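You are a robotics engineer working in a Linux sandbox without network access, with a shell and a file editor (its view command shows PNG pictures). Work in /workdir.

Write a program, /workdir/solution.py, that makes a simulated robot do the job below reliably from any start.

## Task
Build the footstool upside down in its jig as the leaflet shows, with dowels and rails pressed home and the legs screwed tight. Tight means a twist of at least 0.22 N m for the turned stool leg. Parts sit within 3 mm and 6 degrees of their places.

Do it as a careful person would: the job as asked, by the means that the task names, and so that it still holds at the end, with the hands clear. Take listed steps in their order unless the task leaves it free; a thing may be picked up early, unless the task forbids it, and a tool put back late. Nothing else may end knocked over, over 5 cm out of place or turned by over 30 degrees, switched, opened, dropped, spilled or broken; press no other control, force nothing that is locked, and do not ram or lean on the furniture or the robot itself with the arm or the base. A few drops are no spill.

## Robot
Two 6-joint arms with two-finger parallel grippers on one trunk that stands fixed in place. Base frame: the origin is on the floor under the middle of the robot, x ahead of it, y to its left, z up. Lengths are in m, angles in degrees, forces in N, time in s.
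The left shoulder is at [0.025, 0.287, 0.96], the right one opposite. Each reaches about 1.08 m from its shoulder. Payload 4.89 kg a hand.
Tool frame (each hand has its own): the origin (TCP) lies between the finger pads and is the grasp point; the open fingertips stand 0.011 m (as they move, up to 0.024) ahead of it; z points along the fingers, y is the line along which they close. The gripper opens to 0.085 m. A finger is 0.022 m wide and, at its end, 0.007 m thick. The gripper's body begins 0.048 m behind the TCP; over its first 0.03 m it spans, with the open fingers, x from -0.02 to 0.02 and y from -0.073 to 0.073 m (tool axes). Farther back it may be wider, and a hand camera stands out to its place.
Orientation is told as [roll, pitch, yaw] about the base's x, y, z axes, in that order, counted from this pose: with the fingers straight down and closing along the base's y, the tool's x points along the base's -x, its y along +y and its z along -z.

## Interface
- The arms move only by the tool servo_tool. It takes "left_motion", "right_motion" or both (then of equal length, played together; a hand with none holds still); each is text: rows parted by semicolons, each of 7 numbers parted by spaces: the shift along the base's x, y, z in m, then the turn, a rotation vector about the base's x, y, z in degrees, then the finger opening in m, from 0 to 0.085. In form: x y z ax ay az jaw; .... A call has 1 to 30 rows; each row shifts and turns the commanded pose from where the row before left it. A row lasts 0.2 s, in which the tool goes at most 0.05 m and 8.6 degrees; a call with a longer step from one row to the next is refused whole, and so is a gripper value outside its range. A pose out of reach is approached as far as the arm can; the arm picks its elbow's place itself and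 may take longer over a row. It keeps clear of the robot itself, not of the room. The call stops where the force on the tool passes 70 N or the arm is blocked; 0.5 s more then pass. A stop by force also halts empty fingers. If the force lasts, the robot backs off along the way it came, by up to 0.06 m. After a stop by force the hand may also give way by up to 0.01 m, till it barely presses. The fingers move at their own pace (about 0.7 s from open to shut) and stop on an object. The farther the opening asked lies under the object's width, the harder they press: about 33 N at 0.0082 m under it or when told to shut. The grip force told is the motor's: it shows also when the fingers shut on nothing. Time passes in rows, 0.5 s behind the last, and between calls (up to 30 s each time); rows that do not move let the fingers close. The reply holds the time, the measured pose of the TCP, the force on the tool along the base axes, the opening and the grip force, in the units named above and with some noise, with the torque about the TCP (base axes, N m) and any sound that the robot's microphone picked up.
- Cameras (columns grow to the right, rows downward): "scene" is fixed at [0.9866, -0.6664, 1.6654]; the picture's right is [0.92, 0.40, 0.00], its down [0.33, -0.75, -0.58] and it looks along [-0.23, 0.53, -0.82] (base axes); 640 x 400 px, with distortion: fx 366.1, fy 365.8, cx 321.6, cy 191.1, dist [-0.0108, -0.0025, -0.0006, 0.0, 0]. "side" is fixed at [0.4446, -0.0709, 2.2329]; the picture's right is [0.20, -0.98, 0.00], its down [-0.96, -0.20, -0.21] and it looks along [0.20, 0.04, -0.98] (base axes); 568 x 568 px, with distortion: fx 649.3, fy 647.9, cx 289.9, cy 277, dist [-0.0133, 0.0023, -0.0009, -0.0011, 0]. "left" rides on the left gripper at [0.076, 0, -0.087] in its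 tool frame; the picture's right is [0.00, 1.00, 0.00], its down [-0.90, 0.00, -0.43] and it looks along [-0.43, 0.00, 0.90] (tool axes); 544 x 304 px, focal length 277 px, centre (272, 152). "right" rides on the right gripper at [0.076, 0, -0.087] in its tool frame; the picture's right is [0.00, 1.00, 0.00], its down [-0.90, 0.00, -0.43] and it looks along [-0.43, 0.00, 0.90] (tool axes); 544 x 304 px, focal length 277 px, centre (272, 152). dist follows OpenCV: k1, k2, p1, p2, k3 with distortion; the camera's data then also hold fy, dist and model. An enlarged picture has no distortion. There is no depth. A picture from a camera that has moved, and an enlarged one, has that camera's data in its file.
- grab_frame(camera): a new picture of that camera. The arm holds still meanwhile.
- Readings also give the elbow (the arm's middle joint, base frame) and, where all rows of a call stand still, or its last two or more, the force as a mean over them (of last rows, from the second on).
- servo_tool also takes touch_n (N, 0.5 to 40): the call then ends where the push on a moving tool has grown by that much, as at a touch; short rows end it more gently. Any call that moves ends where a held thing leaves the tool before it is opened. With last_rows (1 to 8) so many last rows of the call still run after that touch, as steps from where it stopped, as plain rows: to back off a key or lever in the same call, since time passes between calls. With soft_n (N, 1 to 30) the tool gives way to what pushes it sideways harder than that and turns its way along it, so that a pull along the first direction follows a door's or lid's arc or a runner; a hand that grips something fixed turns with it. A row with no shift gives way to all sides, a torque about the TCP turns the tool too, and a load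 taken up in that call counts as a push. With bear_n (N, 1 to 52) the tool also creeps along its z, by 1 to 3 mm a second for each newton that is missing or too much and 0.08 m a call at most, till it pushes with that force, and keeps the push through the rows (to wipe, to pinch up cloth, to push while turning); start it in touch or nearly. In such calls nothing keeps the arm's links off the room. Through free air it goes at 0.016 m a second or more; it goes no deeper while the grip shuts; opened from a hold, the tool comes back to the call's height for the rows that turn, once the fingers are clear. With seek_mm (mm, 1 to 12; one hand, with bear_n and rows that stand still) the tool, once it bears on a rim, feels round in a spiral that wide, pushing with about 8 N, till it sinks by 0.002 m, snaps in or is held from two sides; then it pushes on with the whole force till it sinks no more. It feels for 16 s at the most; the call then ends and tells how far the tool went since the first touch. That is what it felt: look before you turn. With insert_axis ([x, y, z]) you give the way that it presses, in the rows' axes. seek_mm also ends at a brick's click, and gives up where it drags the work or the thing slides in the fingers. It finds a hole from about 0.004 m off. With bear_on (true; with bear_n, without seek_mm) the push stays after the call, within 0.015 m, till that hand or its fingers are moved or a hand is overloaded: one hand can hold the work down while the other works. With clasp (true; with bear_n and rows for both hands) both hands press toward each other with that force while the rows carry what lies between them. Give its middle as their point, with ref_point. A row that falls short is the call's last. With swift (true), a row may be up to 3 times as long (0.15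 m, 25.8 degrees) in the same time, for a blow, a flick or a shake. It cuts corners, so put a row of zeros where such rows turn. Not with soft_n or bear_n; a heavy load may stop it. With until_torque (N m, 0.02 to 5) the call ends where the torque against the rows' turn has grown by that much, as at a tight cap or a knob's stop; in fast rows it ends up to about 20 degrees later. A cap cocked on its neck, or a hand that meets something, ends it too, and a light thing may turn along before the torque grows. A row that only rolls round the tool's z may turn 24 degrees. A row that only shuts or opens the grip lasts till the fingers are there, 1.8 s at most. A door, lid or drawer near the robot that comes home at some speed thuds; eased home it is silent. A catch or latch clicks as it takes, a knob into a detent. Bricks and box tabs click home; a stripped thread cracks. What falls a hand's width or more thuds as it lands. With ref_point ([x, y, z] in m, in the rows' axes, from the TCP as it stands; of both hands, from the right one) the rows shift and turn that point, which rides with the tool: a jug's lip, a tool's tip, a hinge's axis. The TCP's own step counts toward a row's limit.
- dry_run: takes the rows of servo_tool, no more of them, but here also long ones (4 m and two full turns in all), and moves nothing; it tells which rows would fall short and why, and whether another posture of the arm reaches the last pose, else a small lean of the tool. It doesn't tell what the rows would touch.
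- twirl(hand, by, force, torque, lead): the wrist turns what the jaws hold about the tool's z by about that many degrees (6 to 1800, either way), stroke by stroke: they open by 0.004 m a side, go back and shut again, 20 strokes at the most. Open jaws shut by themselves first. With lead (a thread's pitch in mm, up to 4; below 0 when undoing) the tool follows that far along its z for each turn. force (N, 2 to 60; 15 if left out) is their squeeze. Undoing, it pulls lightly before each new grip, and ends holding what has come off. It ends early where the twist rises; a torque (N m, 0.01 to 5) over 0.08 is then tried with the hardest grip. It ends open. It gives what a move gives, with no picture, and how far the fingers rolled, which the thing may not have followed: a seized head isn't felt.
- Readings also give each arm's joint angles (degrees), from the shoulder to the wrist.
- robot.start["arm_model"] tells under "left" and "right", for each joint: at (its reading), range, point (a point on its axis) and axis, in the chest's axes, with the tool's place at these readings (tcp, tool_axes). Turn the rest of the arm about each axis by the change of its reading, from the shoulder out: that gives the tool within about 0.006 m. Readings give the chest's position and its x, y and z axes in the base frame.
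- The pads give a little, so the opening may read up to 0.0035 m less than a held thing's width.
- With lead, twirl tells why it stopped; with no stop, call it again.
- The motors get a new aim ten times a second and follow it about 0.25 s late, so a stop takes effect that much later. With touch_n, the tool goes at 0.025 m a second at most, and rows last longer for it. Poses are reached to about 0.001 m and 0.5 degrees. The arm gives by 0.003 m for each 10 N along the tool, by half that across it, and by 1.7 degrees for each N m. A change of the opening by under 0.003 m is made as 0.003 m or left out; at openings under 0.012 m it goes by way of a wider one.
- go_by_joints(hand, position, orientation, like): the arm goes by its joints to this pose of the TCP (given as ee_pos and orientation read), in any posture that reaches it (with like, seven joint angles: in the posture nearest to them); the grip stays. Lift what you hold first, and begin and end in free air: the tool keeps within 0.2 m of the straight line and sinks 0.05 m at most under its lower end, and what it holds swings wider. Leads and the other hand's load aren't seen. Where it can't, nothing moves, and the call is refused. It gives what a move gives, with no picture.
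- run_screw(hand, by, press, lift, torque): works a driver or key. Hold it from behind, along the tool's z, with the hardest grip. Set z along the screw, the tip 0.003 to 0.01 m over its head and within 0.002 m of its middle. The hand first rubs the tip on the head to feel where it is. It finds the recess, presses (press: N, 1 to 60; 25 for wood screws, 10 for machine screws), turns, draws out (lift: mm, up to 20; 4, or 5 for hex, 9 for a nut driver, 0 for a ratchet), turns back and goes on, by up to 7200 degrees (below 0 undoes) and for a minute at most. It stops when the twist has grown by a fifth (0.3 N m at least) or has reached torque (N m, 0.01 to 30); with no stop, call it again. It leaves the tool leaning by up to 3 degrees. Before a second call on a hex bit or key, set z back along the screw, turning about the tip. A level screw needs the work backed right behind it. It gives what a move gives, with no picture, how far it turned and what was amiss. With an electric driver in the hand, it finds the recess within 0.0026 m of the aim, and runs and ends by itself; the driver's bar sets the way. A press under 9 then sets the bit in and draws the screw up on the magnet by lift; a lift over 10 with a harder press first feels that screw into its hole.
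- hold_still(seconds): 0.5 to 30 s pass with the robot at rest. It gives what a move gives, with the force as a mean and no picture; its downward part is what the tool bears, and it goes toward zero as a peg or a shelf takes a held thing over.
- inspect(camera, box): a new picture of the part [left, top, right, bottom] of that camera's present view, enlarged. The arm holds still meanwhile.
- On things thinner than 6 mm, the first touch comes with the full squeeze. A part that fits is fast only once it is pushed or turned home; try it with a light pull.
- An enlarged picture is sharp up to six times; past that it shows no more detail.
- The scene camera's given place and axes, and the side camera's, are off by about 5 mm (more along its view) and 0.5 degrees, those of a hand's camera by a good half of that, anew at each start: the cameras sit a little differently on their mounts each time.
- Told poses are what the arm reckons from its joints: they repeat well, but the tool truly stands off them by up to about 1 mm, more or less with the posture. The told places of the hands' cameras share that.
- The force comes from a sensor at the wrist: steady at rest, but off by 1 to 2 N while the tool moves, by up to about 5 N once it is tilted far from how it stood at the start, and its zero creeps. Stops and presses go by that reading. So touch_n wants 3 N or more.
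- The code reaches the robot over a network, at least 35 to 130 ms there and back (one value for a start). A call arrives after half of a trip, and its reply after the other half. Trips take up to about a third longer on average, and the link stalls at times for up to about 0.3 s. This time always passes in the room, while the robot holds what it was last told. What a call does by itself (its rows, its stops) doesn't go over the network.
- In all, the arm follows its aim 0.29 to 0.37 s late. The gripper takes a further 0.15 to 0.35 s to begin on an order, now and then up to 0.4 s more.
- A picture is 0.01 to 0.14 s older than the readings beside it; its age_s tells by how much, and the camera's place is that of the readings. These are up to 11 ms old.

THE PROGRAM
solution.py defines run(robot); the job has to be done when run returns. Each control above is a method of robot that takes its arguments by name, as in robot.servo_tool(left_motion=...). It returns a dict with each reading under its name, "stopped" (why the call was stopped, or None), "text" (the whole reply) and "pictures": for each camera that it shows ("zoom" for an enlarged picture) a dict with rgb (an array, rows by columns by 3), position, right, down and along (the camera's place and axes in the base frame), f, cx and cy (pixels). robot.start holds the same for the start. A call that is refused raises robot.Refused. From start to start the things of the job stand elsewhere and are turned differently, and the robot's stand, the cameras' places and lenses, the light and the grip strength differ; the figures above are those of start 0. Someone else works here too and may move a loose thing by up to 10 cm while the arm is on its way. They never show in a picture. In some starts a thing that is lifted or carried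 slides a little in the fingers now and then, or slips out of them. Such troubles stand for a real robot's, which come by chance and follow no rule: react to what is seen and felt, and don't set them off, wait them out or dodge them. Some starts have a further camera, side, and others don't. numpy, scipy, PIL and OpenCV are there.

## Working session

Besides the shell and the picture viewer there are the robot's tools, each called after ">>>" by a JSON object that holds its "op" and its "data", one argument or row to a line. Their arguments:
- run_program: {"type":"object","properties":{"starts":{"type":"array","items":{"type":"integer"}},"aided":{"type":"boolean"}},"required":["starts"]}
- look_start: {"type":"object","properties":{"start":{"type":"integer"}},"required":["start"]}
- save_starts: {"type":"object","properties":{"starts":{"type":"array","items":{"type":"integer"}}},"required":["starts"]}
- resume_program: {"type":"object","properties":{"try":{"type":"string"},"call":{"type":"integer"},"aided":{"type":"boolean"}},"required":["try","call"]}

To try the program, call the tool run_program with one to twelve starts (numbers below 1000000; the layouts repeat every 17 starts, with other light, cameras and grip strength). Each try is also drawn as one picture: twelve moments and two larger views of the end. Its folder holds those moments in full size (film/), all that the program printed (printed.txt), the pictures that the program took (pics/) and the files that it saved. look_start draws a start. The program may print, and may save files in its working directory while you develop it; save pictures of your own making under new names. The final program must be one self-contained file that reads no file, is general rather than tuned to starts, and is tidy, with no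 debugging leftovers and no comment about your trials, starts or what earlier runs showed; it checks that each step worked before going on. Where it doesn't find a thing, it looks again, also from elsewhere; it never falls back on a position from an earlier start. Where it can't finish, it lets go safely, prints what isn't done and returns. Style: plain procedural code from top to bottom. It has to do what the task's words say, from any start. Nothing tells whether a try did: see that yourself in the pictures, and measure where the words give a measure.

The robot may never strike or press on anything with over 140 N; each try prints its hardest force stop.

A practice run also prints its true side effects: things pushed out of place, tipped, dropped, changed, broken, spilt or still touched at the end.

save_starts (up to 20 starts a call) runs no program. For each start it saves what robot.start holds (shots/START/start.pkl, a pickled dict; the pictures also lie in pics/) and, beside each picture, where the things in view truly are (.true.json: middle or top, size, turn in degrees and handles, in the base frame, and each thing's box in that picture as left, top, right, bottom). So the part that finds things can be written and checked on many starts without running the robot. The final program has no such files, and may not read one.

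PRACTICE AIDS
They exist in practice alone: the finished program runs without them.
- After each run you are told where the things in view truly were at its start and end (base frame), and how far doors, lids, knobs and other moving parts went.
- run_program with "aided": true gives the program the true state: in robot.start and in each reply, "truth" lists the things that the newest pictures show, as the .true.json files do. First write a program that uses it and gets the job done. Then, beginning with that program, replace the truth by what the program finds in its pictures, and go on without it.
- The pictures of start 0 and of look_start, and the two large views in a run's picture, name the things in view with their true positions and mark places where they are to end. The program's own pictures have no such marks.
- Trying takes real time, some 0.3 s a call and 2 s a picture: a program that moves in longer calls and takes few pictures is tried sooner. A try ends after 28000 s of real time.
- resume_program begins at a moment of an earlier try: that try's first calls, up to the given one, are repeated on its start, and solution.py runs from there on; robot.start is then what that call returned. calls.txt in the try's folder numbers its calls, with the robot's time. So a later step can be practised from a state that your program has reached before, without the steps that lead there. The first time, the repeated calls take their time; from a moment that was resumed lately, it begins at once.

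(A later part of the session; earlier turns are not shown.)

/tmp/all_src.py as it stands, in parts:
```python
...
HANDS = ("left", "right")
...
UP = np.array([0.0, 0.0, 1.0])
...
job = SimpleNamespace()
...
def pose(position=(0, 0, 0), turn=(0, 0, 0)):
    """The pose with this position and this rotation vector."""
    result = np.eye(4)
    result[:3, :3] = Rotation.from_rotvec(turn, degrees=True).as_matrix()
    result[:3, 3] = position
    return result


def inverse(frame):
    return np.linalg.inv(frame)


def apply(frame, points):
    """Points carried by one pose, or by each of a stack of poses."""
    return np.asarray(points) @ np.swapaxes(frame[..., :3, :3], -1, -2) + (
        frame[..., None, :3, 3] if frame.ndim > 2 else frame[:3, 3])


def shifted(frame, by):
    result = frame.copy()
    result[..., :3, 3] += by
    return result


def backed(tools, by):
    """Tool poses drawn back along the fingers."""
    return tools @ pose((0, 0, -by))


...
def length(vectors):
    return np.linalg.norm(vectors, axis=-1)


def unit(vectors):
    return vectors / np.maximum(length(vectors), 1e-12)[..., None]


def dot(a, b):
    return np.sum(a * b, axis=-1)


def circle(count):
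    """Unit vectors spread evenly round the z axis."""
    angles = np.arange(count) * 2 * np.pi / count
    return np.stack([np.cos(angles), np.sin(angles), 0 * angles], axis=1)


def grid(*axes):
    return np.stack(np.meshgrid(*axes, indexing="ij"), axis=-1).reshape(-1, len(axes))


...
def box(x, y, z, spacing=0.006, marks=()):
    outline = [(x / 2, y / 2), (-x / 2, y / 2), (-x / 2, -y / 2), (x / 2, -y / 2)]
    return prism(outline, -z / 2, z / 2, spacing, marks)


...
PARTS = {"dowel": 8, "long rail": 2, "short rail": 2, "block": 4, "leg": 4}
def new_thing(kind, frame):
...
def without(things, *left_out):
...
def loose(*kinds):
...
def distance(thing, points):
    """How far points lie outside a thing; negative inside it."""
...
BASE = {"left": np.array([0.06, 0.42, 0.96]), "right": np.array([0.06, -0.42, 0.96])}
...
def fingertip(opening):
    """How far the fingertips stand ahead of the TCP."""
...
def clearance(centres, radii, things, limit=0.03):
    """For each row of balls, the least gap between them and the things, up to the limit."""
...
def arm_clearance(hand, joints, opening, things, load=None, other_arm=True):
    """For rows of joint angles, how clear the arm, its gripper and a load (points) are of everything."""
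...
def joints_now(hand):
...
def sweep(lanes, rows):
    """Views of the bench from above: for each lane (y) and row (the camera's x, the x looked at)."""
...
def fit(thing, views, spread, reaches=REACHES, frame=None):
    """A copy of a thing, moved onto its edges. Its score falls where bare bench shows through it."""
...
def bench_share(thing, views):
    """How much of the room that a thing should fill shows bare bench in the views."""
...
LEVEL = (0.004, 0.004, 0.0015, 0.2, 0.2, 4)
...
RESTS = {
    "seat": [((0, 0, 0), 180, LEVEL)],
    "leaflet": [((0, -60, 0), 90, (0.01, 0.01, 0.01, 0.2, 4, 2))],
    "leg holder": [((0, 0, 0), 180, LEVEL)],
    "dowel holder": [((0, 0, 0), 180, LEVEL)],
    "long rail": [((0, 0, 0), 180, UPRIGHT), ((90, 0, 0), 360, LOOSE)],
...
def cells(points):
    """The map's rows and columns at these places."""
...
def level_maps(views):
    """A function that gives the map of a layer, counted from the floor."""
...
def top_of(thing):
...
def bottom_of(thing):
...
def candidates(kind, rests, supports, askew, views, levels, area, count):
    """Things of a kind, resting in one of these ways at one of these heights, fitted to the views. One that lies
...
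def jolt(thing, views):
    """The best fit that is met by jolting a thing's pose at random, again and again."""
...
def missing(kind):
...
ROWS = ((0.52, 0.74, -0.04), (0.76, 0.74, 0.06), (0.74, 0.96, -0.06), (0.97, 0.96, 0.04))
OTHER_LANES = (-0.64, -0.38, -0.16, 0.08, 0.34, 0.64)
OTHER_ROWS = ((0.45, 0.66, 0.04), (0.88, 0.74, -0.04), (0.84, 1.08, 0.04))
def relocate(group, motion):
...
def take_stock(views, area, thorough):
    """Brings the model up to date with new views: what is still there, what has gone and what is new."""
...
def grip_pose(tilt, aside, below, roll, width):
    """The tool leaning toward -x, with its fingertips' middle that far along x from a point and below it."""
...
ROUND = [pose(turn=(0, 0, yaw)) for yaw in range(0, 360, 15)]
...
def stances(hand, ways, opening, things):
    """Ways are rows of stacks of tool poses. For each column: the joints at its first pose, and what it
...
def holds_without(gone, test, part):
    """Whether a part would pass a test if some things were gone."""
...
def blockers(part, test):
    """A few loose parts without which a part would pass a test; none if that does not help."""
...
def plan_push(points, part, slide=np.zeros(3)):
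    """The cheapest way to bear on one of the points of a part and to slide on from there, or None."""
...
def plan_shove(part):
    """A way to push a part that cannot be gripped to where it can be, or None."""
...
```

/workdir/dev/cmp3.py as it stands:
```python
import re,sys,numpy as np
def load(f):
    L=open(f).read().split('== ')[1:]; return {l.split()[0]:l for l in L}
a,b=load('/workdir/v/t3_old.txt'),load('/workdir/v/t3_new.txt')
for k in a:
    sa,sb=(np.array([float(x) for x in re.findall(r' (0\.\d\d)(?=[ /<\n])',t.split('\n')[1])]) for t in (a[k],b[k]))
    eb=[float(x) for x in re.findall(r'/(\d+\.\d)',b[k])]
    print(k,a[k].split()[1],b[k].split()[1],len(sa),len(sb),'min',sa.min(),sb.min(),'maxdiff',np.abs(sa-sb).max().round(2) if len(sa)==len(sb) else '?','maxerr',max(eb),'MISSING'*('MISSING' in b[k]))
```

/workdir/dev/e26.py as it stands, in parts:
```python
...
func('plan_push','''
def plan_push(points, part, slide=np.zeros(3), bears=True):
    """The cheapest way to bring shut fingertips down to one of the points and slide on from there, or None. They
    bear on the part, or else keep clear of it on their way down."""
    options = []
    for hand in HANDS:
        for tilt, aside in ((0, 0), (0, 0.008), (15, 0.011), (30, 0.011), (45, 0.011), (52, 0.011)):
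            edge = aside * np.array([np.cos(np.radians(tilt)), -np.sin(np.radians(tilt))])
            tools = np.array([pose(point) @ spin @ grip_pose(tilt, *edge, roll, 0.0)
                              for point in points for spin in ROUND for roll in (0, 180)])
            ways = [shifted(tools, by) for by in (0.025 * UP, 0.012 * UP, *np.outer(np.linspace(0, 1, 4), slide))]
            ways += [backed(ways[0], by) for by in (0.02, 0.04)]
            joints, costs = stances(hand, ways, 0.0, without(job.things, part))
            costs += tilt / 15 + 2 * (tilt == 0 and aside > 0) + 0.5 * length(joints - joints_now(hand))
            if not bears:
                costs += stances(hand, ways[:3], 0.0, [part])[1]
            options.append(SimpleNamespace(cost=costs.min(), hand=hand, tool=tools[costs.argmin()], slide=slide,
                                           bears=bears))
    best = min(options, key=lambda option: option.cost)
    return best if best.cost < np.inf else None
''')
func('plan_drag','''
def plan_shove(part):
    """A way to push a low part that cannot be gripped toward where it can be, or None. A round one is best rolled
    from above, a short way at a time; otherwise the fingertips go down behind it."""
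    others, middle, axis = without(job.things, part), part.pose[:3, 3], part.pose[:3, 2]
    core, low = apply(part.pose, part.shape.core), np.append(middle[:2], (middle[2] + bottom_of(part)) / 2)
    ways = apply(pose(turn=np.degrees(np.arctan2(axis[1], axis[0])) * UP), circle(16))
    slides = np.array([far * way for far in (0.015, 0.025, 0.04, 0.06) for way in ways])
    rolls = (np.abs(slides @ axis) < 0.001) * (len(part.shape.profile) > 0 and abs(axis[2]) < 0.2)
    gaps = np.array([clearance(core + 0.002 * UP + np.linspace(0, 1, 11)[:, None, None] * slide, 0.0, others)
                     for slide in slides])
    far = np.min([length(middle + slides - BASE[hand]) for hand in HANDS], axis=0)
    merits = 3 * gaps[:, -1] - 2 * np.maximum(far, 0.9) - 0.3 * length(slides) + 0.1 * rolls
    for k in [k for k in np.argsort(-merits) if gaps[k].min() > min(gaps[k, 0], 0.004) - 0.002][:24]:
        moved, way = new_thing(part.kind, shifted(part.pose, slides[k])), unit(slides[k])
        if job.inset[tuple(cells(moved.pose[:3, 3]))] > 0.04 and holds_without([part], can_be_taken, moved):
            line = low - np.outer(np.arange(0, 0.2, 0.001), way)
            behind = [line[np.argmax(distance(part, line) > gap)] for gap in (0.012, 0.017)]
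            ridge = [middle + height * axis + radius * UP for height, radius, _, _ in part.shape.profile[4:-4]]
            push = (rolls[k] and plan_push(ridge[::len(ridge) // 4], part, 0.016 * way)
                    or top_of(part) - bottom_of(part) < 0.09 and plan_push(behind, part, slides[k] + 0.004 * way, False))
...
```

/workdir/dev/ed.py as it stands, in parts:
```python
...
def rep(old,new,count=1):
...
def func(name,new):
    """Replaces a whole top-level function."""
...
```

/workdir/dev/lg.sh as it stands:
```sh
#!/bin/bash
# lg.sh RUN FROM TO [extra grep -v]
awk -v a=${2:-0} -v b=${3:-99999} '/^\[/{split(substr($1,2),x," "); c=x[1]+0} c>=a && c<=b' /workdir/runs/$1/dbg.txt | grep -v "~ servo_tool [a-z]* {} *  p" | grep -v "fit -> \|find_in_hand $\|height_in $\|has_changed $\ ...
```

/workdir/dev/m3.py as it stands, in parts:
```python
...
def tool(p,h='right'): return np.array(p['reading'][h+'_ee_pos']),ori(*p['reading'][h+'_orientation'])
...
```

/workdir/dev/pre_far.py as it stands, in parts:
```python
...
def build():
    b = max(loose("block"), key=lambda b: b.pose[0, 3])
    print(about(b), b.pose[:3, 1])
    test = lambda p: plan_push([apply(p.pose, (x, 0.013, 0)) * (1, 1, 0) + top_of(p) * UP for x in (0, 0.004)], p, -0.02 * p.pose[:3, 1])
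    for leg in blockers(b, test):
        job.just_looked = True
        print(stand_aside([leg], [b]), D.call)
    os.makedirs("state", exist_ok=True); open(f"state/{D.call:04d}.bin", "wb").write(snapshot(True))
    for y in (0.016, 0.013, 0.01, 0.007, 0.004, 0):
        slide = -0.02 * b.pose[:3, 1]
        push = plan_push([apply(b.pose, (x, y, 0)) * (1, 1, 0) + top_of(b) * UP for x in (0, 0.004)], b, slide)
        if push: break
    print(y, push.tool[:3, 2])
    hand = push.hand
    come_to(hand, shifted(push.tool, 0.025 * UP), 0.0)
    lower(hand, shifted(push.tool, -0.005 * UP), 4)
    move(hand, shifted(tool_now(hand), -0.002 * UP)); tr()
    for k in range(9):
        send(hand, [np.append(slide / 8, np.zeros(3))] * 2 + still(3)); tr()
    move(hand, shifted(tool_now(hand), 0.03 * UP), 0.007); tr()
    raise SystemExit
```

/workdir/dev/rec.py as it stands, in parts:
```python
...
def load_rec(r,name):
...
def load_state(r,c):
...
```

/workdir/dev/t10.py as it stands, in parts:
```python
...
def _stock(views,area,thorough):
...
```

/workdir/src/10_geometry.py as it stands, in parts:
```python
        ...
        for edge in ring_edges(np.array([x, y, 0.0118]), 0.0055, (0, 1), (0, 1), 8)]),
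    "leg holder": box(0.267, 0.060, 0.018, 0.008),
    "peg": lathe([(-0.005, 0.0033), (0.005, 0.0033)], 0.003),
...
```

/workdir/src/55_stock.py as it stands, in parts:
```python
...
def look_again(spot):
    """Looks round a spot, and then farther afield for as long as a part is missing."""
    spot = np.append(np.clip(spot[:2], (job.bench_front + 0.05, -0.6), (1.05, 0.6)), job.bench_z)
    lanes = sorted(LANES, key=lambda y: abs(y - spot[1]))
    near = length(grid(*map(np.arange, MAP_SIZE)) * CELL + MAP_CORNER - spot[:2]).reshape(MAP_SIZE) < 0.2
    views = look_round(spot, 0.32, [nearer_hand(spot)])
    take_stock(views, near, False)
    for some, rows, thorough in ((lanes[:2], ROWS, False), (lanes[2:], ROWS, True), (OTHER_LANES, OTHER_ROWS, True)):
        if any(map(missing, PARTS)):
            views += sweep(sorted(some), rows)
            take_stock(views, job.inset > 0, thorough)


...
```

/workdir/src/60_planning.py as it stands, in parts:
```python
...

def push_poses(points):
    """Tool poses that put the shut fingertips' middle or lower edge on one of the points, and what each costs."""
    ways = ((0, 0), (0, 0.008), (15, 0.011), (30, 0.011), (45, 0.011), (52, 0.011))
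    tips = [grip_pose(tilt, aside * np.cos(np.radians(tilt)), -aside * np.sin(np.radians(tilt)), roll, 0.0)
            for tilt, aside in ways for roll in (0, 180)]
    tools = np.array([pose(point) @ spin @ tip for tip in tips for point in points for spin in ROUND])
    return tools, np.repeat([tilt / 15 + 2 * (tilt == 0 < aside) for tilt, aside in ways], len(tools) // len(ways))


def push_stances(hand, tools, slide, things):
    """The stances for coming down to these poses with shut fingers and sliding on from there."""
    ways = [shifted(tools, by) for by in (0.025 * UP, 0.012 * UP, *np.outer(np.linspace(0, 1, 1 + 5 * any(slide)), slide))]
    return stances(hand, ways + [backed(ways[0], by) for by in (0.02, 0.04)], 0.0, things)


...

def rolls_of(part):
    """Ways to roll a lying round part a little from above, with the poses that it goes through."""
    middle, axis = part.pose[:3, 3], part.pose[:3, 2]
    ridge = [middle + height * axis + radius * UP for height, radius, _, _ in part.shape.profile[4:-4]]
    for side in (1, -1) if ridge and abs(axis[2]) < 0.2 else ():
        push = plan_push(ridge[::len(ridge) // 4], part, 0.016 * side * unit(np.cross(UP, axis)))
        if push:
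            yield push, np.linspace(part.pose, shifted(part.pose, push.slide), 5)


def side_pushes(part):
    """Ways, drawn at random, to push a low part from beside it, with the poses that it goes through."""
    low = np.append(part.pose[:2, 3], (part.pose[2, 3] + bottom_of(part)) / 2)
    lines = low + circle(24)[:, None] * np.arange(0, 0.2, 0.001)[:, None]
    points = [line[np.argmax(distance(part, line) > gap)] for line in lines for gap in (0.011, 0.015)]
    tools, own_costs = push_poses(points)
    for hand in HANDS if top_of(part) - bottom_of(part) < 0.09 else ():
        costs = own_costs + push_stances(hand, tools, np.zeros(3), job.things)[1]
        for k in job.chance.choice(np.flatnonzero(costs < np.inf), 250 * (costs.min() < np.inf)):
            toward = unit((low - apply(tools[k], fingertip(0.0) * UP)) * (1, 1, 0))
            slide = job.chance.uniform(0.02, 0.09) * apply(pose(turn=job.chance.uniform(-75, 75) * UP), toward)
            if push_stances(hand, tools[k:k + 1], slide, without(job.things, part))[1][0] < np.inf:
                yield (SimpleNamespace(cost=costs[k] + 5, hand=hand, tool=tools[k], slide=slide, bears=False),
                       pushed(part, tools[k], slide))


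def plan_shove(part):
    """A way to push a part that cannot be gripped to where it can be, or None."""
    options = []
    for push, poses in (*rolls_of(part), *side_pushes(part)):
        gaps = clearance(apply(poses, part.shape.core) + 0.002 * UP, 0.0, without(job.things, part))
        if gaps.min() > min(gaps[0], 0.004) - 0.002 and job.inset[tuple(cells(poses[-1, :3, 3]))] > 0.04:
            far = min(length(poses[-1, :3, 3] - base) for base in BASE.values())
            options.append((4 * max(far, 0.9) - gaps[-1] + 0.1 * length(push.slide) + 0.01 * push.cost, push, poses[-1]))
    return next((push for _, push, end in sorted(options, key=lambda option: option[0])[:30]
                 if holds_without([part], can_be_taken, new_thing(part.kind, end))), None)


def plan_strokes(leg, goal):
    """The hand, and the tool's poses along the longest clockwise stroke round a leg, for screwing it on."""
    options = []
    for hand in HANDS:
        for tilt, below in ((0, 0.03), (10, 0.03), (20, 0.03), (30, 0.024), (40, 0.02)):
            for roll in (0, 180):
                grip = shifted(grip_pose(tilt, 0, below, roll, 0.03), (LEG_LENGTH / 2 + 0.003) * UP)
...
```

```bash
cd /workdir/dev && cat > e30.py <<'E'
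from ed import *
for f in ('push_poses','push_stances','pushed','rolls_of','side_pushes'): func(f,'')
func('plan_push','''def plan_push(points, part, slide=np.zeros(3), bears=True):
    """The cheapest way to bring shut fingertips down to one of the points and slide on from there, or None. They
    bear on the part, or else keep clear of it on their way down."""
    options = []
    for hand in HANDS:
        for tilt, aside in ((0, 0), (0, 0.008), (15, 0.011), (30, 0.011), (45, 0.011), (52, 0.011)):
            edge = aside * np.array([np.cos(np.radians(tilt)), -np.sin(np.radians(tilt))])
            tips = np.array([spin @ grip_pose(tilt, *edge, roll, 0.0) for spin in ROUND for roll in (0, 180)])
            tools = np.vstack([shifted(tips, point) for point in points])
            ways = [shifted(tools, by) for by in (0.025 * UP, 0.012 * UP, *np.outer(np.linspace(0, 1, 4), slide))]
            ways += [backed(ways[0], by) for by in (0.02, 0.04)]
            joints, costs = stances(hand, ways, 0.0, without(job.things, part))
            costs += tilt / 15 + 2 * (tilt == 0 and aside > 0) + 0.5 * length(joints - joints_now(hand))
            if not bears:
                costs += stances(hand, ways[:3], 0.0, [part])[1]
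            options.append(SimpleNamespace(cost=costs.min(), hand=hand, tool=tools[costs.argmin()], slide=slide,
                                           bears=bears))
    best = min(options, key=lambda option: option.cost)
    return best if best.cost < np.inf else None


def pushes_along(part, slide):
    """Ways to slide a part. A lying round one is rolled a short way from above; a low one is pushed from behind; a
    flat one is drawn along by its top, where the slanting push bears inside its foot and does not tip it over."""
    middle, axis, way = part.pose[:3, 3], part.pose[:3, 2], unit(slide)
    height, core = top_of(part) - bottom_of(part), apply(part.pose, part.shape.core)
    ridge = [middle + along * axis + radius * UP for along, radius, _, _ in part.shape.profile[4:-4]]
    if ridge and abs(axis[2]) < 0.2 and abs(way @ axis) < 0.05:
        yield plan_push(ridge[::len(ridge) // 4], part, 0.016 * way)
    if height < 0.09:
        line = middle - (middle[2] - bottom_of(part)) / 2 * UP - np.outer(np.arange(0, 0.2, 0.001), way)
        behind = [line[np.argmax(distance(part, line) > gap)] for gap in (0.012, 0.017)]
        yield plan_push(behind, part, slide + 0.004 * way, False)
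    tops = 0.85 * core[core[:, 2] > top_of(part) - 0.005] + 0.15 * middle
    tops[:, 2] = top_of(part)
    bearings = tops + height * (0.6 * way - 0.95 * UP)
    safe = [tops[k] for k in np.argsort(distance(part, bearings - 0.05 * UP) + length(bearings - middle))
            if distance(part, bearings[k]) < 0]
    if safe and not ridge:
        yield plan_push(safe[:8], part, slide)
''')
func('plan_shove','''def plan_shove(part):
    """A way to push a part that cannot be gripped to where it can be, or None."""
    others, middle, axis = without(job.things, part), part.pose[:3, 3], part.pose[:3, 2]
    core = apply(part.pose, part.shape.core) + 0.002 * UP
    ways = apply(pose(turn=np.degrees(np.arctan2(axis[1], axis[0])) * UP), circle(16))
    slides = np.array([far * way for far in (0.015, 0.025, 0.04, 0.06) for way in ways])
    rolls = (np.abs(slides @ axis) < 0.001) * (len(part.shape.profile) > 0 and abs(axis[2]) < 0.2)
    gaps = np.array([clearance(core + np.linspace(0, 1, 11)[:, None, None] * slide, 0.0, others) for slide in slides])
    far = np.min([length(middle + slides - BASE[hand]) for hand in HANDS], axis=0)
    merits = 3 * gaps[:, -1] - 2 * np.maximum(far, 0.9) - 0.3 * length(slides) + 0.1 * rolls
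    for k in [k for k in np.argsort(-merits) if gaps[k].min() > min(gaps[k, 0], 0.004) - 0.002][:24]:
        moved = new_thing(part.kind, shifted(part.pose, slides[k]))
        if job.inset[tuple(cells(moved.pose[:3, 3]))] > 0.04 and holds_without([part], can_be_taken, moved):
            push = next(filter(None, pushes_along(part, slides[k])), None)
            if push:
                return push
    return None
''')
rep('''    safe = [tops[k] for k in np.argsort(distance(part, bearings - 0.05 * UP) + length(bearings - middle))
            if distance(part, bearings[k]) < 0]
''','''    safe = [tops[k] for k in np.argsort(length(bearings - middle)) if distance(part, bearings[k]) < 0]
''')
E
PYTHONPATH=. python e30.py; cat > d15.py <<'E'
import sys; sys.path.insert(0,'/workdir/dev')
from rec import *
np.set_printoptions(precision=3,suppress=True)
def az(v): return round(np.degrees(np.arctan2(v[1],v[0])))
for r,c in (('017_start7',699),('022_start7',727)):
    load_state(r,c); job.misses=[]; job.chance=np.random.default_rng(0)
    b=max(loose('block'),key=lambda b:b.pose[0,3]); t=time.time()
    p=plan_shove(b); print(time.time()-t,p and (p.bears,p.slide,apply(inverse(b.pose),apply(p.tool@pose((0,0,fingertip(0))),grid((-0.011,0.011),[0],[0]))),az(p.tool[:3,2])))
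    if not p: print([x.pose[:3,3] for x in blockers(b,plan_shove)],time.time()-t)
E
export OMP_NUM_THREADS=1 OPENBLAS_NUM_THREADS=1; python d15.py; cd ..; python dev/t10.py "[7,3]" | cut -c1-400
```

```text
6.714872360229492 None
[array([ 0.766, -0.251,  0.833])] 15.996178150177002
0.21491432189941406 (True, array([-0.06 , -0.004,  0.   ]), array([[-0.016,  0.021,  0.033],
       [-0.014,  0.008,  0.015]]), 30)
== 7 104s calls 510 rows 5578 unreach 10 unwatched 0 left 0 shove | True True | 
== 3 46s calls 473 rows 5130 unreach 10 unwatched 0 left 0 shove | True True | 
```

```bash
cd /workdir; python dev/build.py state=017_start7/699 verbose 'stop=sum(p.done for p in job.places)>=16 or D.troubles>4'
```

```text
2232 lines
```

>>> {"op": "resume_program", "data": {
  "try": "017_start7",
  "call": 699,
  "aided": true
}}

```text
start 7: the program ran to its end; ended at 1762 s after 70 calls; force stops 0; side effects: none; picture: runs/023_start7/film.png
truly, at the start (base frame, m): bored corner block middle [0.664, -0.064, 0.756], turned -29.0 degrees; bored corner block middle [0.916, -0.403, 0.756], turned 157.0 degrees; bored corner block middle [1.099, -0.163, 0.756], turned -71.0 degrees; bored corner block middle [0.836, -0.134, 0.756], turned -76.0 degrees; fluted dowel middle [0.769, -0.34, 0.755], turned 118.0 degrees; fluted dowel middle [0.773, -0.098, 0.755], turned 24.0 degrees; fluted dowel middle [0.76, -0.2, 0.755], turned -8.0 degrees; fluted dowel middle [0.805, -0.055, 0.755], turned 83.0 degrees; fluted dowel middle [0.935, 0.164, 0.755], turned -6.0 degrees; fluted dowel middle [0.996, -0.06, 0.755], turned 149.0 degrees; fluted dowel middle [0.891, -0.048, 0.755], turned 119.0 degrees; fluted dowel middle [0.966, -0.341, 0.755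], turned -103.0 degrees; long stool rail middle [0.787, 0.581, 0.757], turned -10.0 degrees; long stool rail middle [0.85, 0.477, 0.757], turned 3.0 degrees; short stool rail middle [0.814, 0.373, 0.757], turned -95.0 degrees; short stool rail middle [0.863, 0.421, 0.757], turned -91.0 degrees
truly, at the end (base frame, m): bored corner block middle [0.863, 0.251, 0.774], turned -46.0 degrees; bored corner block middle [0.863, 0.047, 0.774], turned -135.0 degrees; bored corner block middle [0.719, 0.048, 0.773], turned 135.0 degrees; bored corner block middle [0.72, 0.251, 0.774], turned 44.0 degrees; long stool rail middle [0.891, 0.149, 0.775], turned -90.0 degrees; long stool rail middle [0.691, 0.149, 0.775], turned -90.0 degrees; short stool rail middle [0.791, 0.279, 0.775], turned -90.0 degrees; short stool rail middle [0.791, 0.019, 0.775], turned -90.0 degrees; turned stool leg middle [0.676, -0.35, 0.815], turned -172.0 degrees; turned stool leg middle [0.741, -0.13, 0.815], turned 117.0 degrees; turned stool leg middle [0.662, -0.275, 0.815], turned 116.0 degrees; turned stool leg middle [0.772, 0.503, 0.815], turned -30.0 degrees; stool seat middle [0.791, 0.149, 0.771], turned -90.0 degrees; dowel holder middle [0.925, -0.129, 0.752], turned -85.0 degrees; leg holder middle [0.83, -0.27, 0.753], turned -90.0 degrees; leaflet middle [1.14, 0.159, 0.873], turned -89.0 degrees
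```

```bash
cd /workdir; W=200 dev/lg.sh 023_start7 699 800 "height_in\|take_stock\|stool_views\|post_watcher\|touch_n': 5" | head -50
```

```text
[699 t=0] === STEP {'dowel': 8, 'long rail': 2, 'short rail': 2, 'block': 3, 'leg': 0}
[699 t=0] stand_aside ['block']
[699 t=0] stand_aside -> False
[699 t=0] stand_aside []
[699 t=0] stand_aside -> False
[699 t=0] stand_aside ['leg']
[699 t=0]   pick left leg(765.6,-251.1,832.9) z[-0.  0.  1.] truth(766.0,-252.0,833.0) tilt 0 yaw -91.0 grip(cost 1.3 tilt 30 p(-11.7,-0.0,71.2) lean 0) cost 2.0 goal (770.0,500.0,814.9)
[708 t=1591]   pick -> width (28.8) look s0.39 n20 moved (-1.4,-1.5,0.0)
[708 t=1591]   put_down (770.0,500.0,814.9)
[712 t=1605]     ~ left {'touch_n': 4} STOP:row 19: touch  p (758.3,500.4,886.7) F (0.9,-0.4,0.3) M [ 0.06 -0.06  0.  ] w (28.8)
[714 t=1609] stand_aside -> True
[714 t=1609] === STEP {'dowel': 8, 'long rail': 2, 'short rail': 2, 'block': 3, 'leg': 0}
[714 t=1609] stand_aside ['block']
[714 t=1609] stand_aside -> False
[714 t=1609] stand_aside []
[714 t=1609] stand_aside -> False
[714 t=1609] shove True right (1093.5,-187.0,794.4) z[ 0.6824  0.394  -0.6157] slide (-56.9,19.1,0.0)
[718 t=1627]   ~ right {'touch_n': 4} STOP:row 29: touch  p (1093.8,-187.1,794.5) F (-1.2,-2.0,0.7) M [ 0.24 -0.15  0.09] w (0.0)
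[719 t=1633]   ~ right {'touch_n': 12}   p (1036.9,-167.9,794.6) F (0.1,-3.1,3.0) M [ 0.31 -0.19  0.12] w (0.0)
[720 t=1634]   look_again (1093.5,-187.0,794.4)
[730 t=1659]   look_again -> missing [('leg holder', 1)]
   block(1041.7,-143.5,755.4) z[-0. -0.  1.] truth(1042.0,-144.0,756.0) tilt 0 yaw -71.0
[730 t=1659] === STEP {'dowel': 8, 'long rail': 2, 'short rail': 2, 'block': 3, 'leg': 0}
[730 t=1659] plan_regrip 
[730 t=1659] pick right block(1041.7,-143.5,755.4) z[-0. -0.  1.] truth(1042.0,-144.0,756.0) tilt 0 yaw -71.0 grip(cost 4.2 tilt 45 p(-11.1,-3.1,11.7) lean 0) cost 8.8 goal (790.8,148.7,773.4)
[737 t=1684] pick -> width (59.2) look s0.72 n106 moved (1.2,-0.9,-0.1)
[737 t=1684] put_down (790.8,148.7,773.4)
[741 t=1702]   ~ right {'touch_n': 4}   p (798.9,157.0,785.1) F (0.8,-0.1,2.9) M [ 0.06  0.19 -0.07] w (59.2)
[743 t=1706] === STEP {'dowel': 8, 'long rail': 2, 'short rail': 2, 'block': 3, 'leg': 0}
[743 t=1706] pick left block(792.4,145.8,773.4) z[0. 0. 1.] truth(791.0,146.0,774.0) tilt 0 yaw -150.0 grip(cost 0.0 tilt 0 p(0.0,3.3,26.5) lean 0) cost 1.3 goal (721.7,48.0,773.4)
[751 t=1732] pick -> width (34.9) look s0.65 n98 moved (-2.4,1.1,-0.1)
[751 t=1732] set_in block (721.7,48.0,773.4)
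[756 t=1742]   find_in_hand -> block(719.3,46.2,832.5) z[ 0.003 -0.008  1.   ] truth(719.0,46.0,832.0) tilt 0 yaw 135.0 off (-0.3,-0.2,0.3) (0.0,-0.0,0.0) [1: s0.60 f0.62 n168]
[760 t=1745]   find_in_hand -> block(718.4,47.5,820.8) z[-0.     0.003  1.   ] truth(719.0,47.0,820.0) tilt 0 yaw 135.0 off (-0.5,-0.2,0.4) (0.0,-0.2,0.0) [1: s0.61 f0.59 n168]
[762 t=1753]   ~ left {'touch_n': 8}   p (719.1,47.0,814.9) F (0.4,-0.1,0.2) M [ 0.03  0.04 -0.03] w (34.9)
[766 t=1757] set_in -> block(718.5,47.4,788.1) z[-0. -0.  1.] truth(719.0,48.0,773.0) tilt 0 yaw 135.0
[769 t=1762] is_home -> True block(718.5,47.0,773.1) z[-0. -0.  1.] truth(719.0,48.0,773.0) tilt 0 yaw 135.0
[769 t=1762] === STEP {'dowel': 8, 'long rail': 2, 'short rail': 2, 'block': 4, 'leg': 0}
[769 t=1762] END {'dowel': 8, 'long rail': 2, 'short rail': 2, 'block': 4, 'leg': 0}
```

```bash
cd /workdir/dev && ls ../runs/023_start7/rec | head -20; cat > d16.py <<'E'
import sys,glob,os; sys.path.insert(0,'/workdir/dev')
from rec import *
np.set_printoptions(precision=3,suppress=True)
for r in sys.argv[1:]:
  for f in sorted(glob.glob(f'/workdir/runs/{r}/rec/*_stock.pkl')):
    V,R=load_rec(r,os.path.basename(f)[:-4]); job.misses=[]
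    if len(V)>5: continue
    s=''
    for t in loose('leg holder','dowel holder','leaflet'):
        x=fit(t,V,LEVEL)
        if x.evidence>100 or x.score<-0.2: s+=f' {t.kind[:7]} {x.score:.2f} b{bench_share(x,V):.2f} n{x.evidence} d{1000*length(x.pose[:3,3]-t.pose[:3,3]):.0f};'
    print(r,os.path.basename(f)[:4],s)
E
export OMP_NUM_THREADS=1 OPENBLAS_NUM_THREADS=1; python d16.py 023_start7 018_start3 018_start15 018_start5 2>&1 | cut -c1-170
```

```text
0704_changed.pkl
0730_stock.pkl
0747_changed.pkl
0756_hand.pkl
0760_hand.pkl
0764_height.pkl
0769_height.pkl
023_start7 0730  leaflet 0.70 b0.01 n144 d2; dowel h 0.81 b0.00 n379 d1; leg hol 0.39 b0.19 n267 d1;
018_start3 0141  leaflet 0.87 b0.00 n133 d1;
018_start3 0311  leaflet 0.83 b0.00 n117 d1; leg hol 0.79 b0.02 n239 d1; dowel h 0.86 b0.00 n476 d1;
018_start3 0627  leaflet 0.79 b0.00 n103 d3; leg hol 0.74 b0.04 n300 d7; dowel h 0.81 b0.00 n522 d1;
018_start3 0686  leg hol 0.84 b0.00 n154 d6; dowel h 0.88 b0.00 n483 d1;
018_start3 0962  leaflet 0.77 b0.00 n105 d3; leg hol 0.72 b0.07 n308 d0; dowel h 0.59 b0.00 n514 d1;
018_start15 0252  leg hol 0.65 b0.03 n147 d1; dowel h 0.85 b0.00 n428 d0;
018_start15 0351  leaflet 0.79 b0.00 n173 d1; leg hol 0.77 b0.03 n199 d1; dowel h 0.80 b0.00 n537 d1;
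018_start15 0444  leg hol 0.67 b0.00 n114 d6; dowel h 0.82 b0.00 n345 d1;
018_start15 0722  leaflet 0.84 b0.00 n103 d1; leg hol 0.73 b0.02 n128 d4; dowel h 0.84 b0.00 n429 d0;
018_start15 0765  leaflet 0.84 b0.00 n158 d1; dowel h 0.82 b0.00 n130 d1;
018_start5 0112  leg hol 0.81 b0.01 n350 d7; dowel h 0.78 b0.00 n227 d0;
018_start5 0133  leg hol 0.79 b0.00 n192 d1; dowel h 0.76 b0.00 n277 d1;
018_start5 0312  dowel h 0.75 b0.00 n252 d1;
018_start5 0443  leaflet 0.85 b0.00 n171 d1; leg hol 0.70 b0.03 n171 d6; dowel h 0.73 b0.00 n226 d1;
018_start5 0585  leaflet 0.81 b0.00 n106 d1; leg hol -0.35 b0.20 n11 d2;
018_start5 0604 
018_start5 0742  dowel h 0.80 b0.00 n220 d1; leg hol 0.40 b0.13 n338 d1;
018_start5 0913  leaflet 0.81 b0.00 n134 d1; dowel h 0.78 b0.00 n420 d1; leg hol 0.54 b0.03 n299 d1;
```

```bash
cd /workdir/dev && export OMP_NUM_THREADS=1 OPENBLAS_NUM_THREADS=1; python rec.py 023_start7 0730_stock; python - <<'E'
import json
for n in (0,3,5,7,15):
  seen=set()
  for c in ('left','right','side','scene'):
    try: T=json.load(open(f'/workdir/shots/{n}/pics/000_{c}.true.json'))
    except Exception: continue
    T=T if isinstance(T,list) else T.get('things',T)
    for t in T:
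        if 'holder' in t['name'] and t['name'] not in seen: seen.add(t['name']); print(n,{k:v for k,v in t.items() if k!='box'})
E
```

```text
(no output)
```

View /workdir/v/a.png

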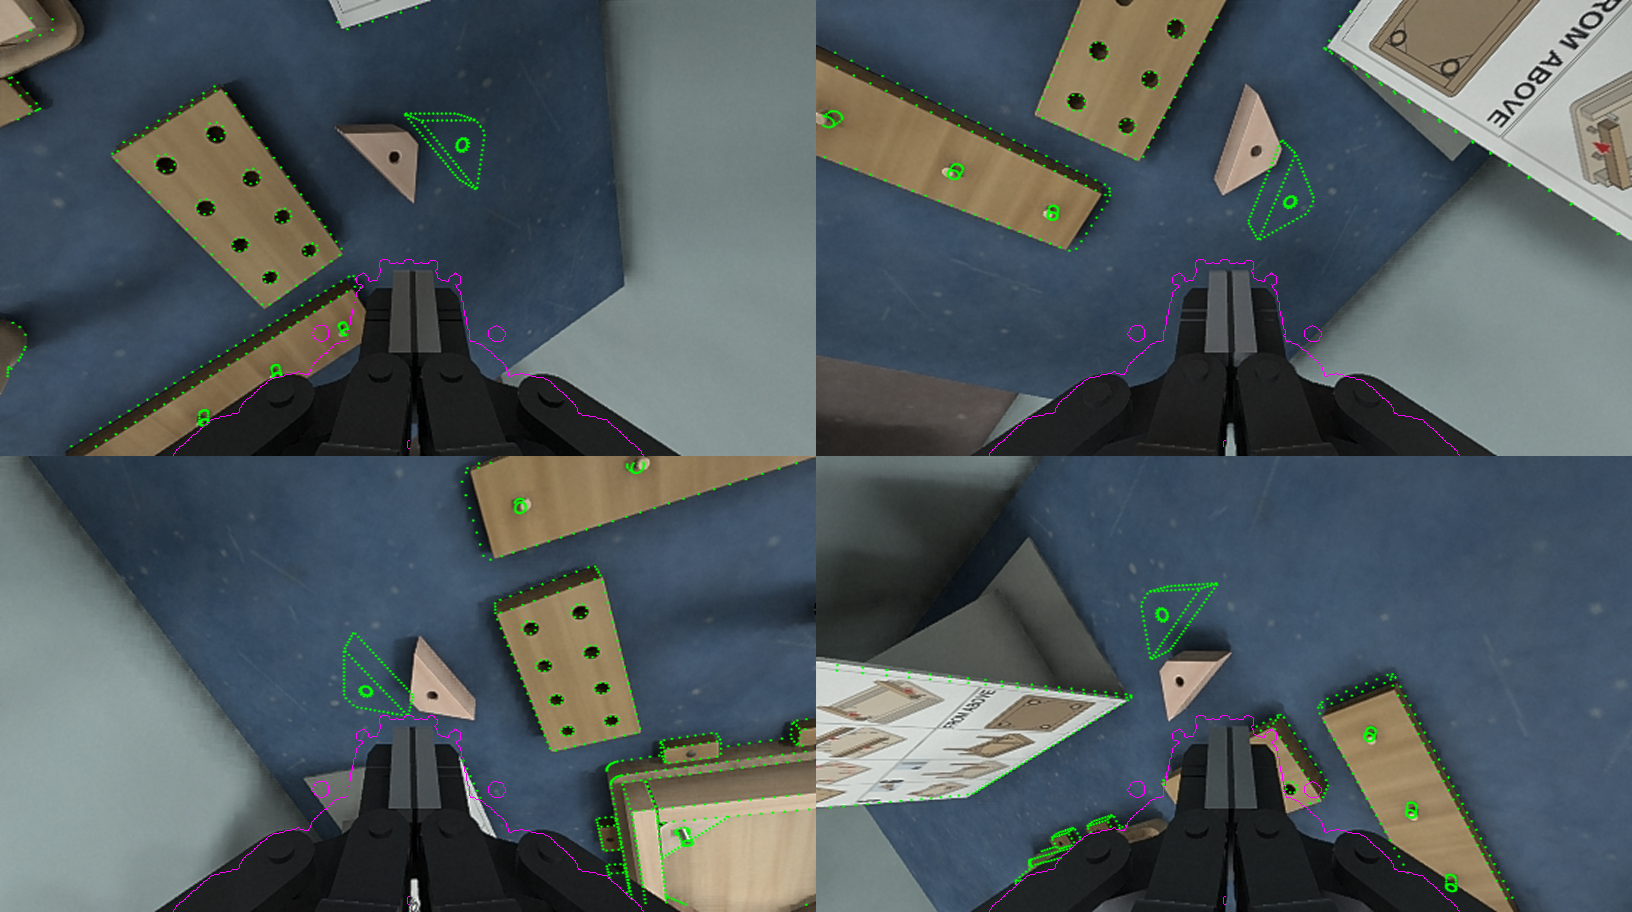

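```bash
cd /workdir/dev && export OMP_NUM_THREADS=1 OPENBLAS_NUM_THREADS=1; cat > d17.py <<'E'
import sys,glob,os,pickle; sys.path.insert(0,'/workdir/dev')
for r in sorted(glob.glob('/workdir/runs/0[12]*')):
    seen={}
    for f in sorted(glob.glob(r+'/rec/*.pkl'))[::3]:
        T=pickle.load(open(f,'rb')).get('truth') or []
        for t in T:
            if 'holder' in t['name']: seen[t['name']]=(t.get('size'),t.get('centre'))
        if len(seen)==2: break
    if seen: print(r[-12:],seen)
E
python d17.py | cut -c1-220
```

```text
s/023_start7 {'leg holder': ([0.06, 0.26, 0.027], [0.83, -0.27, 0.753]), 'dowel holder': ([0.15, 0.076, 0.024], [0.925, -0.129, 0.752])}
```

```bash
cd /workdir/dev && export OMP_NUM_THREADS=1 OPENBLAS_NUM_THREADS=1; PYTHONPATH=. python - <<'E'
from ed import *
rep('box(0.267, 0.060, 0.018, 0.008)','box(0.260, 0.060, 0.018, 0.008)')
E
cat > d18.py <<'E'
import sys,glob,os; sys.path.insert(0,'/workdir/dev')
from rec import *
np.set_printoptions(precision=4,suppress=True)
for r,n in (('023_start7','0730_stock'),('018_start3','0962_stock'),('018_start5','0742_stock')):
    V,R=load_rec(r,n); job.misses=[]
    t=loose('leg holder')[0]; x=fit(t,V,LEVEL,(0.005,0.004,0.003,0.002,0.001,0.0005)); relocate([t]+t.fittings,x.pose@inverse(t.pose))
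    print(r,x.score,x.pose[:3,3])
    for p in t.fittings:
        f=max((fit(new_thing('peg',p.pose@pose((d,0,0))),V,(0.004,0.001,0.001,0.1,0.1,0.1)) for d in (-0.004,0,0.004)),key=lambda f:f.score)
        print(round(f.score,2),f.evidence,apply(inverse(t.pose),f.pose[:3,3]))
E
python d18.py
```

```text
023_start7 0.8817114459781284 [ 0.8303 -0.2697  0.7483]
0.0 0 [-0.106  0.     0.014]
0.3 77 [-0.03   -0.0016  0.0137]
0.63 107 [ 0.0339 -0.0003  0.0133]
0.65 132 [ 0.1018 -0.0002  0.013 ]
018_start3 0.9094941230370969 [ 0.8171 -0.2863  0.7491]
0.47 71 [-0.1024  0.0005  0.0136]
0.55 129 [-0.0339 -0.      0.0142]
0.64 76 [ 0.0339 -0.      0.0126]
0.59 88 [ 0.1021 -0.0002  0.0129]
018_start5 0.7706536500559172 [ 0.8303 -0.3701  0.7492]
0.58 67 [-0.1023 -0.0003  0.013 ]
0.55 86 [-0.0343 -0.0003  0.0129]
0.62 48 [ 0.0334 -0.      0.0127]
0.28 89 [0.0984 0.0001 0.0148]
```

```bash
cd /workdir/dev && export OMP_NUM_THREADS=1 OPENBLAS_NUM_THREADS=1; PYTHONPATH=. python - <<'E'
from ed import *
rep('''    for some, rows, thorough in ((lanes[:2], ROWS, False), (lanes[2:], ROWS, True), (OTHER_LANES, OTHER_ROWS, True)):
        if any(map(missing, PARTS)):
            views += sweep(sorted(some), rows)
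            take_stock(views, job.inset > 0, thorough)
''','''    for kinds, some, rows in ((RESTS, lanes[:2], ROWS), (PARTS, lanes[2:], ROWS), (PARTS, OTHER_LANES, OTHER_ROWS)):
        if any(map(missing, kinds)):
            views += sweep(sorted(some), rows)
            take_stock(views, job.inset > 0, kinds is PARTS)
''')
rep('"""Looks round a spot, and then farther afield for as long as a part is missing."""','"""Looks round a spot, and then farther afield for as long as something is missing."""')
E
cd ..; awk 'length>120{print FILENAME":"FNR": "length": "$0}' src/*.py; (python dev/t3.py "range(17)" > v/t3_new.txt; python dev/cmp3.py) 2>&1 | tail -30; grep -c "holder" v/t3_new.txt; grep -i "missing" v/t3_new.txt | cut -c1-200 | head -20
```

```text
src/50_finding.py:184: 122:         things = sorted((jolt(thing, views) for thing in things[:int(2 * share * count)]), key=lambda thing: -thing.score)
src/55_stock.py:102: 121:         for seat_thing in candidates("seat", RESTS["seat"], (0,), False, views, level_maps(views), job.inset > 0, 1)[:1]:
src/60_planning.py:36: 121:             ways.append((tilt / 22 + abs(aside) / 8 + (abs(aside) > 7) + 0.3 * max(12 - covered, 0), tilt, aside, below))
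src/60_planning.py:254: 122:     rests = [(point, True) for point in (*on_seat, *on_bench)] + [(point, False) for point in on_bench if kind != "block"]
src/70_handling.py:113: 121:         covered = (dot(centres - eye, centres - eye) - along ** 2 < radii ** 2) & (along < length(points - eye)[:, None])
src/70_handling.py:176: 121:             if not reached.all() or arm_clearance(hand, joints, job.hold.width, others, other_arm=False).min() < -0.0015:
0 8.3s 12.9s 24 24 min 0.61 0.72 maxdiff 0.15 maxerr 2.0 
1 5.2s 6.8s 24 24 min 0.64 0.68 maxdiff 0.16 maxerr 1.3 
2 5.0s 6.1s 24 24 min 0.65 0.7 maxdiff 0.16 maxerr 1.2 
3 8.3s 12.6s 24 24 min 0.64 0.67 maxdiff 0.15 maxerr 1.4 
4 19.9s 13.1s 24 24 min 0.54 0.67 maxdiff 0.17 maxerr 1.4 
5 31.9s 44.7s 23 23 min 0.57 0.61 maxdiff 0.21 maxerr 1.2 MISSING
6 8.5s 12.6s 24 24 min 0.63 0.65 maxdiff 0.15 maxerr 2.3 
7 5.2s 14.8s 24 24 min 0.61 0.64 maxdiff 0.15 maxerr 2.9 
8 7.1s 13.1s 24 24 min 0.6 0.67 maxdiff 0.16 maxerr 1.4 
9 4.6s 6.3s 24 24 min 0.64 0.68 maxdiff 0.15 maxerr 2.1 
10 4.7s 5.7s 24 24 min 0.59 0.63 maxdiff 0.15 maxerr 1.4 
11 7.1s 12.4s 24 24 min 0.68 0.79 maxdiff 0.15 maxerr 1.4 
12 8.9s 13.0s 24 24 min 0.58 0.61 maxdiff 0.16 maxerr 1.2 
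13 5.0s 6.6s 24 24 min 0.62 0.68 maxdiff 0.15 maxerr 1.9 
14 8.5s 12.8s 24 24 min 0.57 0.62 maxdiff 0.22 maxerr 2.5 
15 20.5s 30.7s 24 24 min 0.61 0.7 maxdiff 0.15 maxerr 1.4 
16 7.6s 11.0s 24 24 min 0.57 0.64 maxdiff 0.16 maxerr 2.8 
17
   seat: 0.73 | leaflet: 0.87<61 | leg holder: 0.78 | dowel holder: 0.61 | long rail: 0.93/1.2 0.91/1.1 | short rail: 0.88/0.7 0.85/0.5 | leg: 0.80 0.79 0.85<92 0.70<93 | block: 0.76/0.9 0.73/0.9 0.69
```

```bash
cd /workdir/dev && export OMP_NUM_THREADS=1 OPENBLAS_NUM_THREADS=1; PYTHONPATH=. python - <<'E'
from ed import *
rep('''        things = sorted((jolt(thing, views) for thing in things[:int(2 * share * count)]), key=lambda thing: -thing.score)
''','''        things = [jolt(thing, views) for thing in things[:int(2 * share * count)]]
        things.sort(key=lambda thing: -thing.score)
''')
rep('''        for seat_thing in candidates("seat", RESTS["seat"], (0,), False, views, level_maps(views), job.inset > 0, 1)[:1]:
''','''        found = candidates("seat", RESTS["seat"], (0,), False, views, level_maps(views), job.inset > 0, 1)
        for seat_thing in found[:1]:
''')
rep('''            ways.append((tilt / 22 + abs(aside) / 8 + (abs(aside) > 7) + 0.3 * max(12 - covered, 0), tilt, aside, below))
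''','''            cost = tilt / 22 + abs(aside) / 8 + (abs(aside) > 7) + 0.3 * max(12 - covered, 0)
            ways.append((cost, tilt, aside, below))
''')
rep('''    rests = [(point, True) for point in (*on_seat, *on_bench)] + [(point, False) for point in on_bench if kind != "block"]
''','''    rests = [(point, True) for point in (*on_seat, *on_bench)]
    rests += [(point, False) for point in on_bench if kind != "block"]
''')
rep('''        covered = (dot(centres - eye, centres - eye) - along ** 2 < radii ** 2) & (along < length(points - eye)[:, None])
''','''        covered = (length(centres - eye) ** 2 - along ** 2 < radii ** 2) & (along < length(points - eye)[:, None])
''')
rep('''            if not reached.all() or arm_clearance(hand, joints, job.hold.width, others, other_arm=False).min() < -0.0015:
''','''            gaps = arm_clearance(hand, joints, job.hold.width, others, other_arm=False)
            if not reached.all() or gaps.min() < -0.0015:
''')
E
cd ..; awk 'length>120{print FILENAME":"FNR}' src/*.py; timeout 560 python dev/t10.py "range(17)" 2>&1 | cut -c1-300; cp -r src data/src_024; python dev/build.py verbose 'stop=D.troubles>22 or D.call>1900'
```

```text
== 0 24s calls 432 rows 4584 unreach 24 unwatched 0 left 0 True True | 
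== 1 27s calls 448 rows 4700 unreach 20 unwatched 0 left 0 True True | 
== 2 29s calls 453 rows 4891 unreach 10 unwatched 0 left 0 True True | 
== 3 31s calls 473 rows 5131 unreach 10 unwatched 0 left 0 shove | True True | 
== 4 25s calls 453 rows 4889 unreach 0 unwatched 0 left 0 True True | 
== 5 25s calls 454 rows 4739 unreach 10 unwatched 0 left 0 True True | 
== 6 26s calls 452 rows 4778 unreach 20 unwatched 0 left 0 True True | 
== 7 90s calls 510 rows 5578 unreach 10 unwatched 0 left 0 shove | True True | 
== 8 30s calls 457 rows 4843 unreach 10 unwatched 0 left 0 True True | 
== 9 34s calls 447 rows 4814 unreach 10 unwatched 0 left 0 True True | 
== 10 31s calls 432 rows 4533 unreach 10 unwatched 0 left 0 True True | 
== 11 34s calls 464 rows 4830 unreach 22 unwatched 0 left 0 True True | 
== 12 24s calls 447 rows 4789 unreach 10 unwatched 0 left 0 True True | 
== 13 24s calls 438 rows 4497 unreach 10 unwatched 0 left 0 True True | 
== 14 34s calls 438 rows 4633 unreach 10 unwatched 0 left 0 True True | 
== 15 39s calls 470 rows 4917 unreach 10 unwatched 0 left 0 True True | 
== 16 35s calls 454 rows 5026 unreach 0 unwatched 0 left 0 True True | 
2237 lines
```

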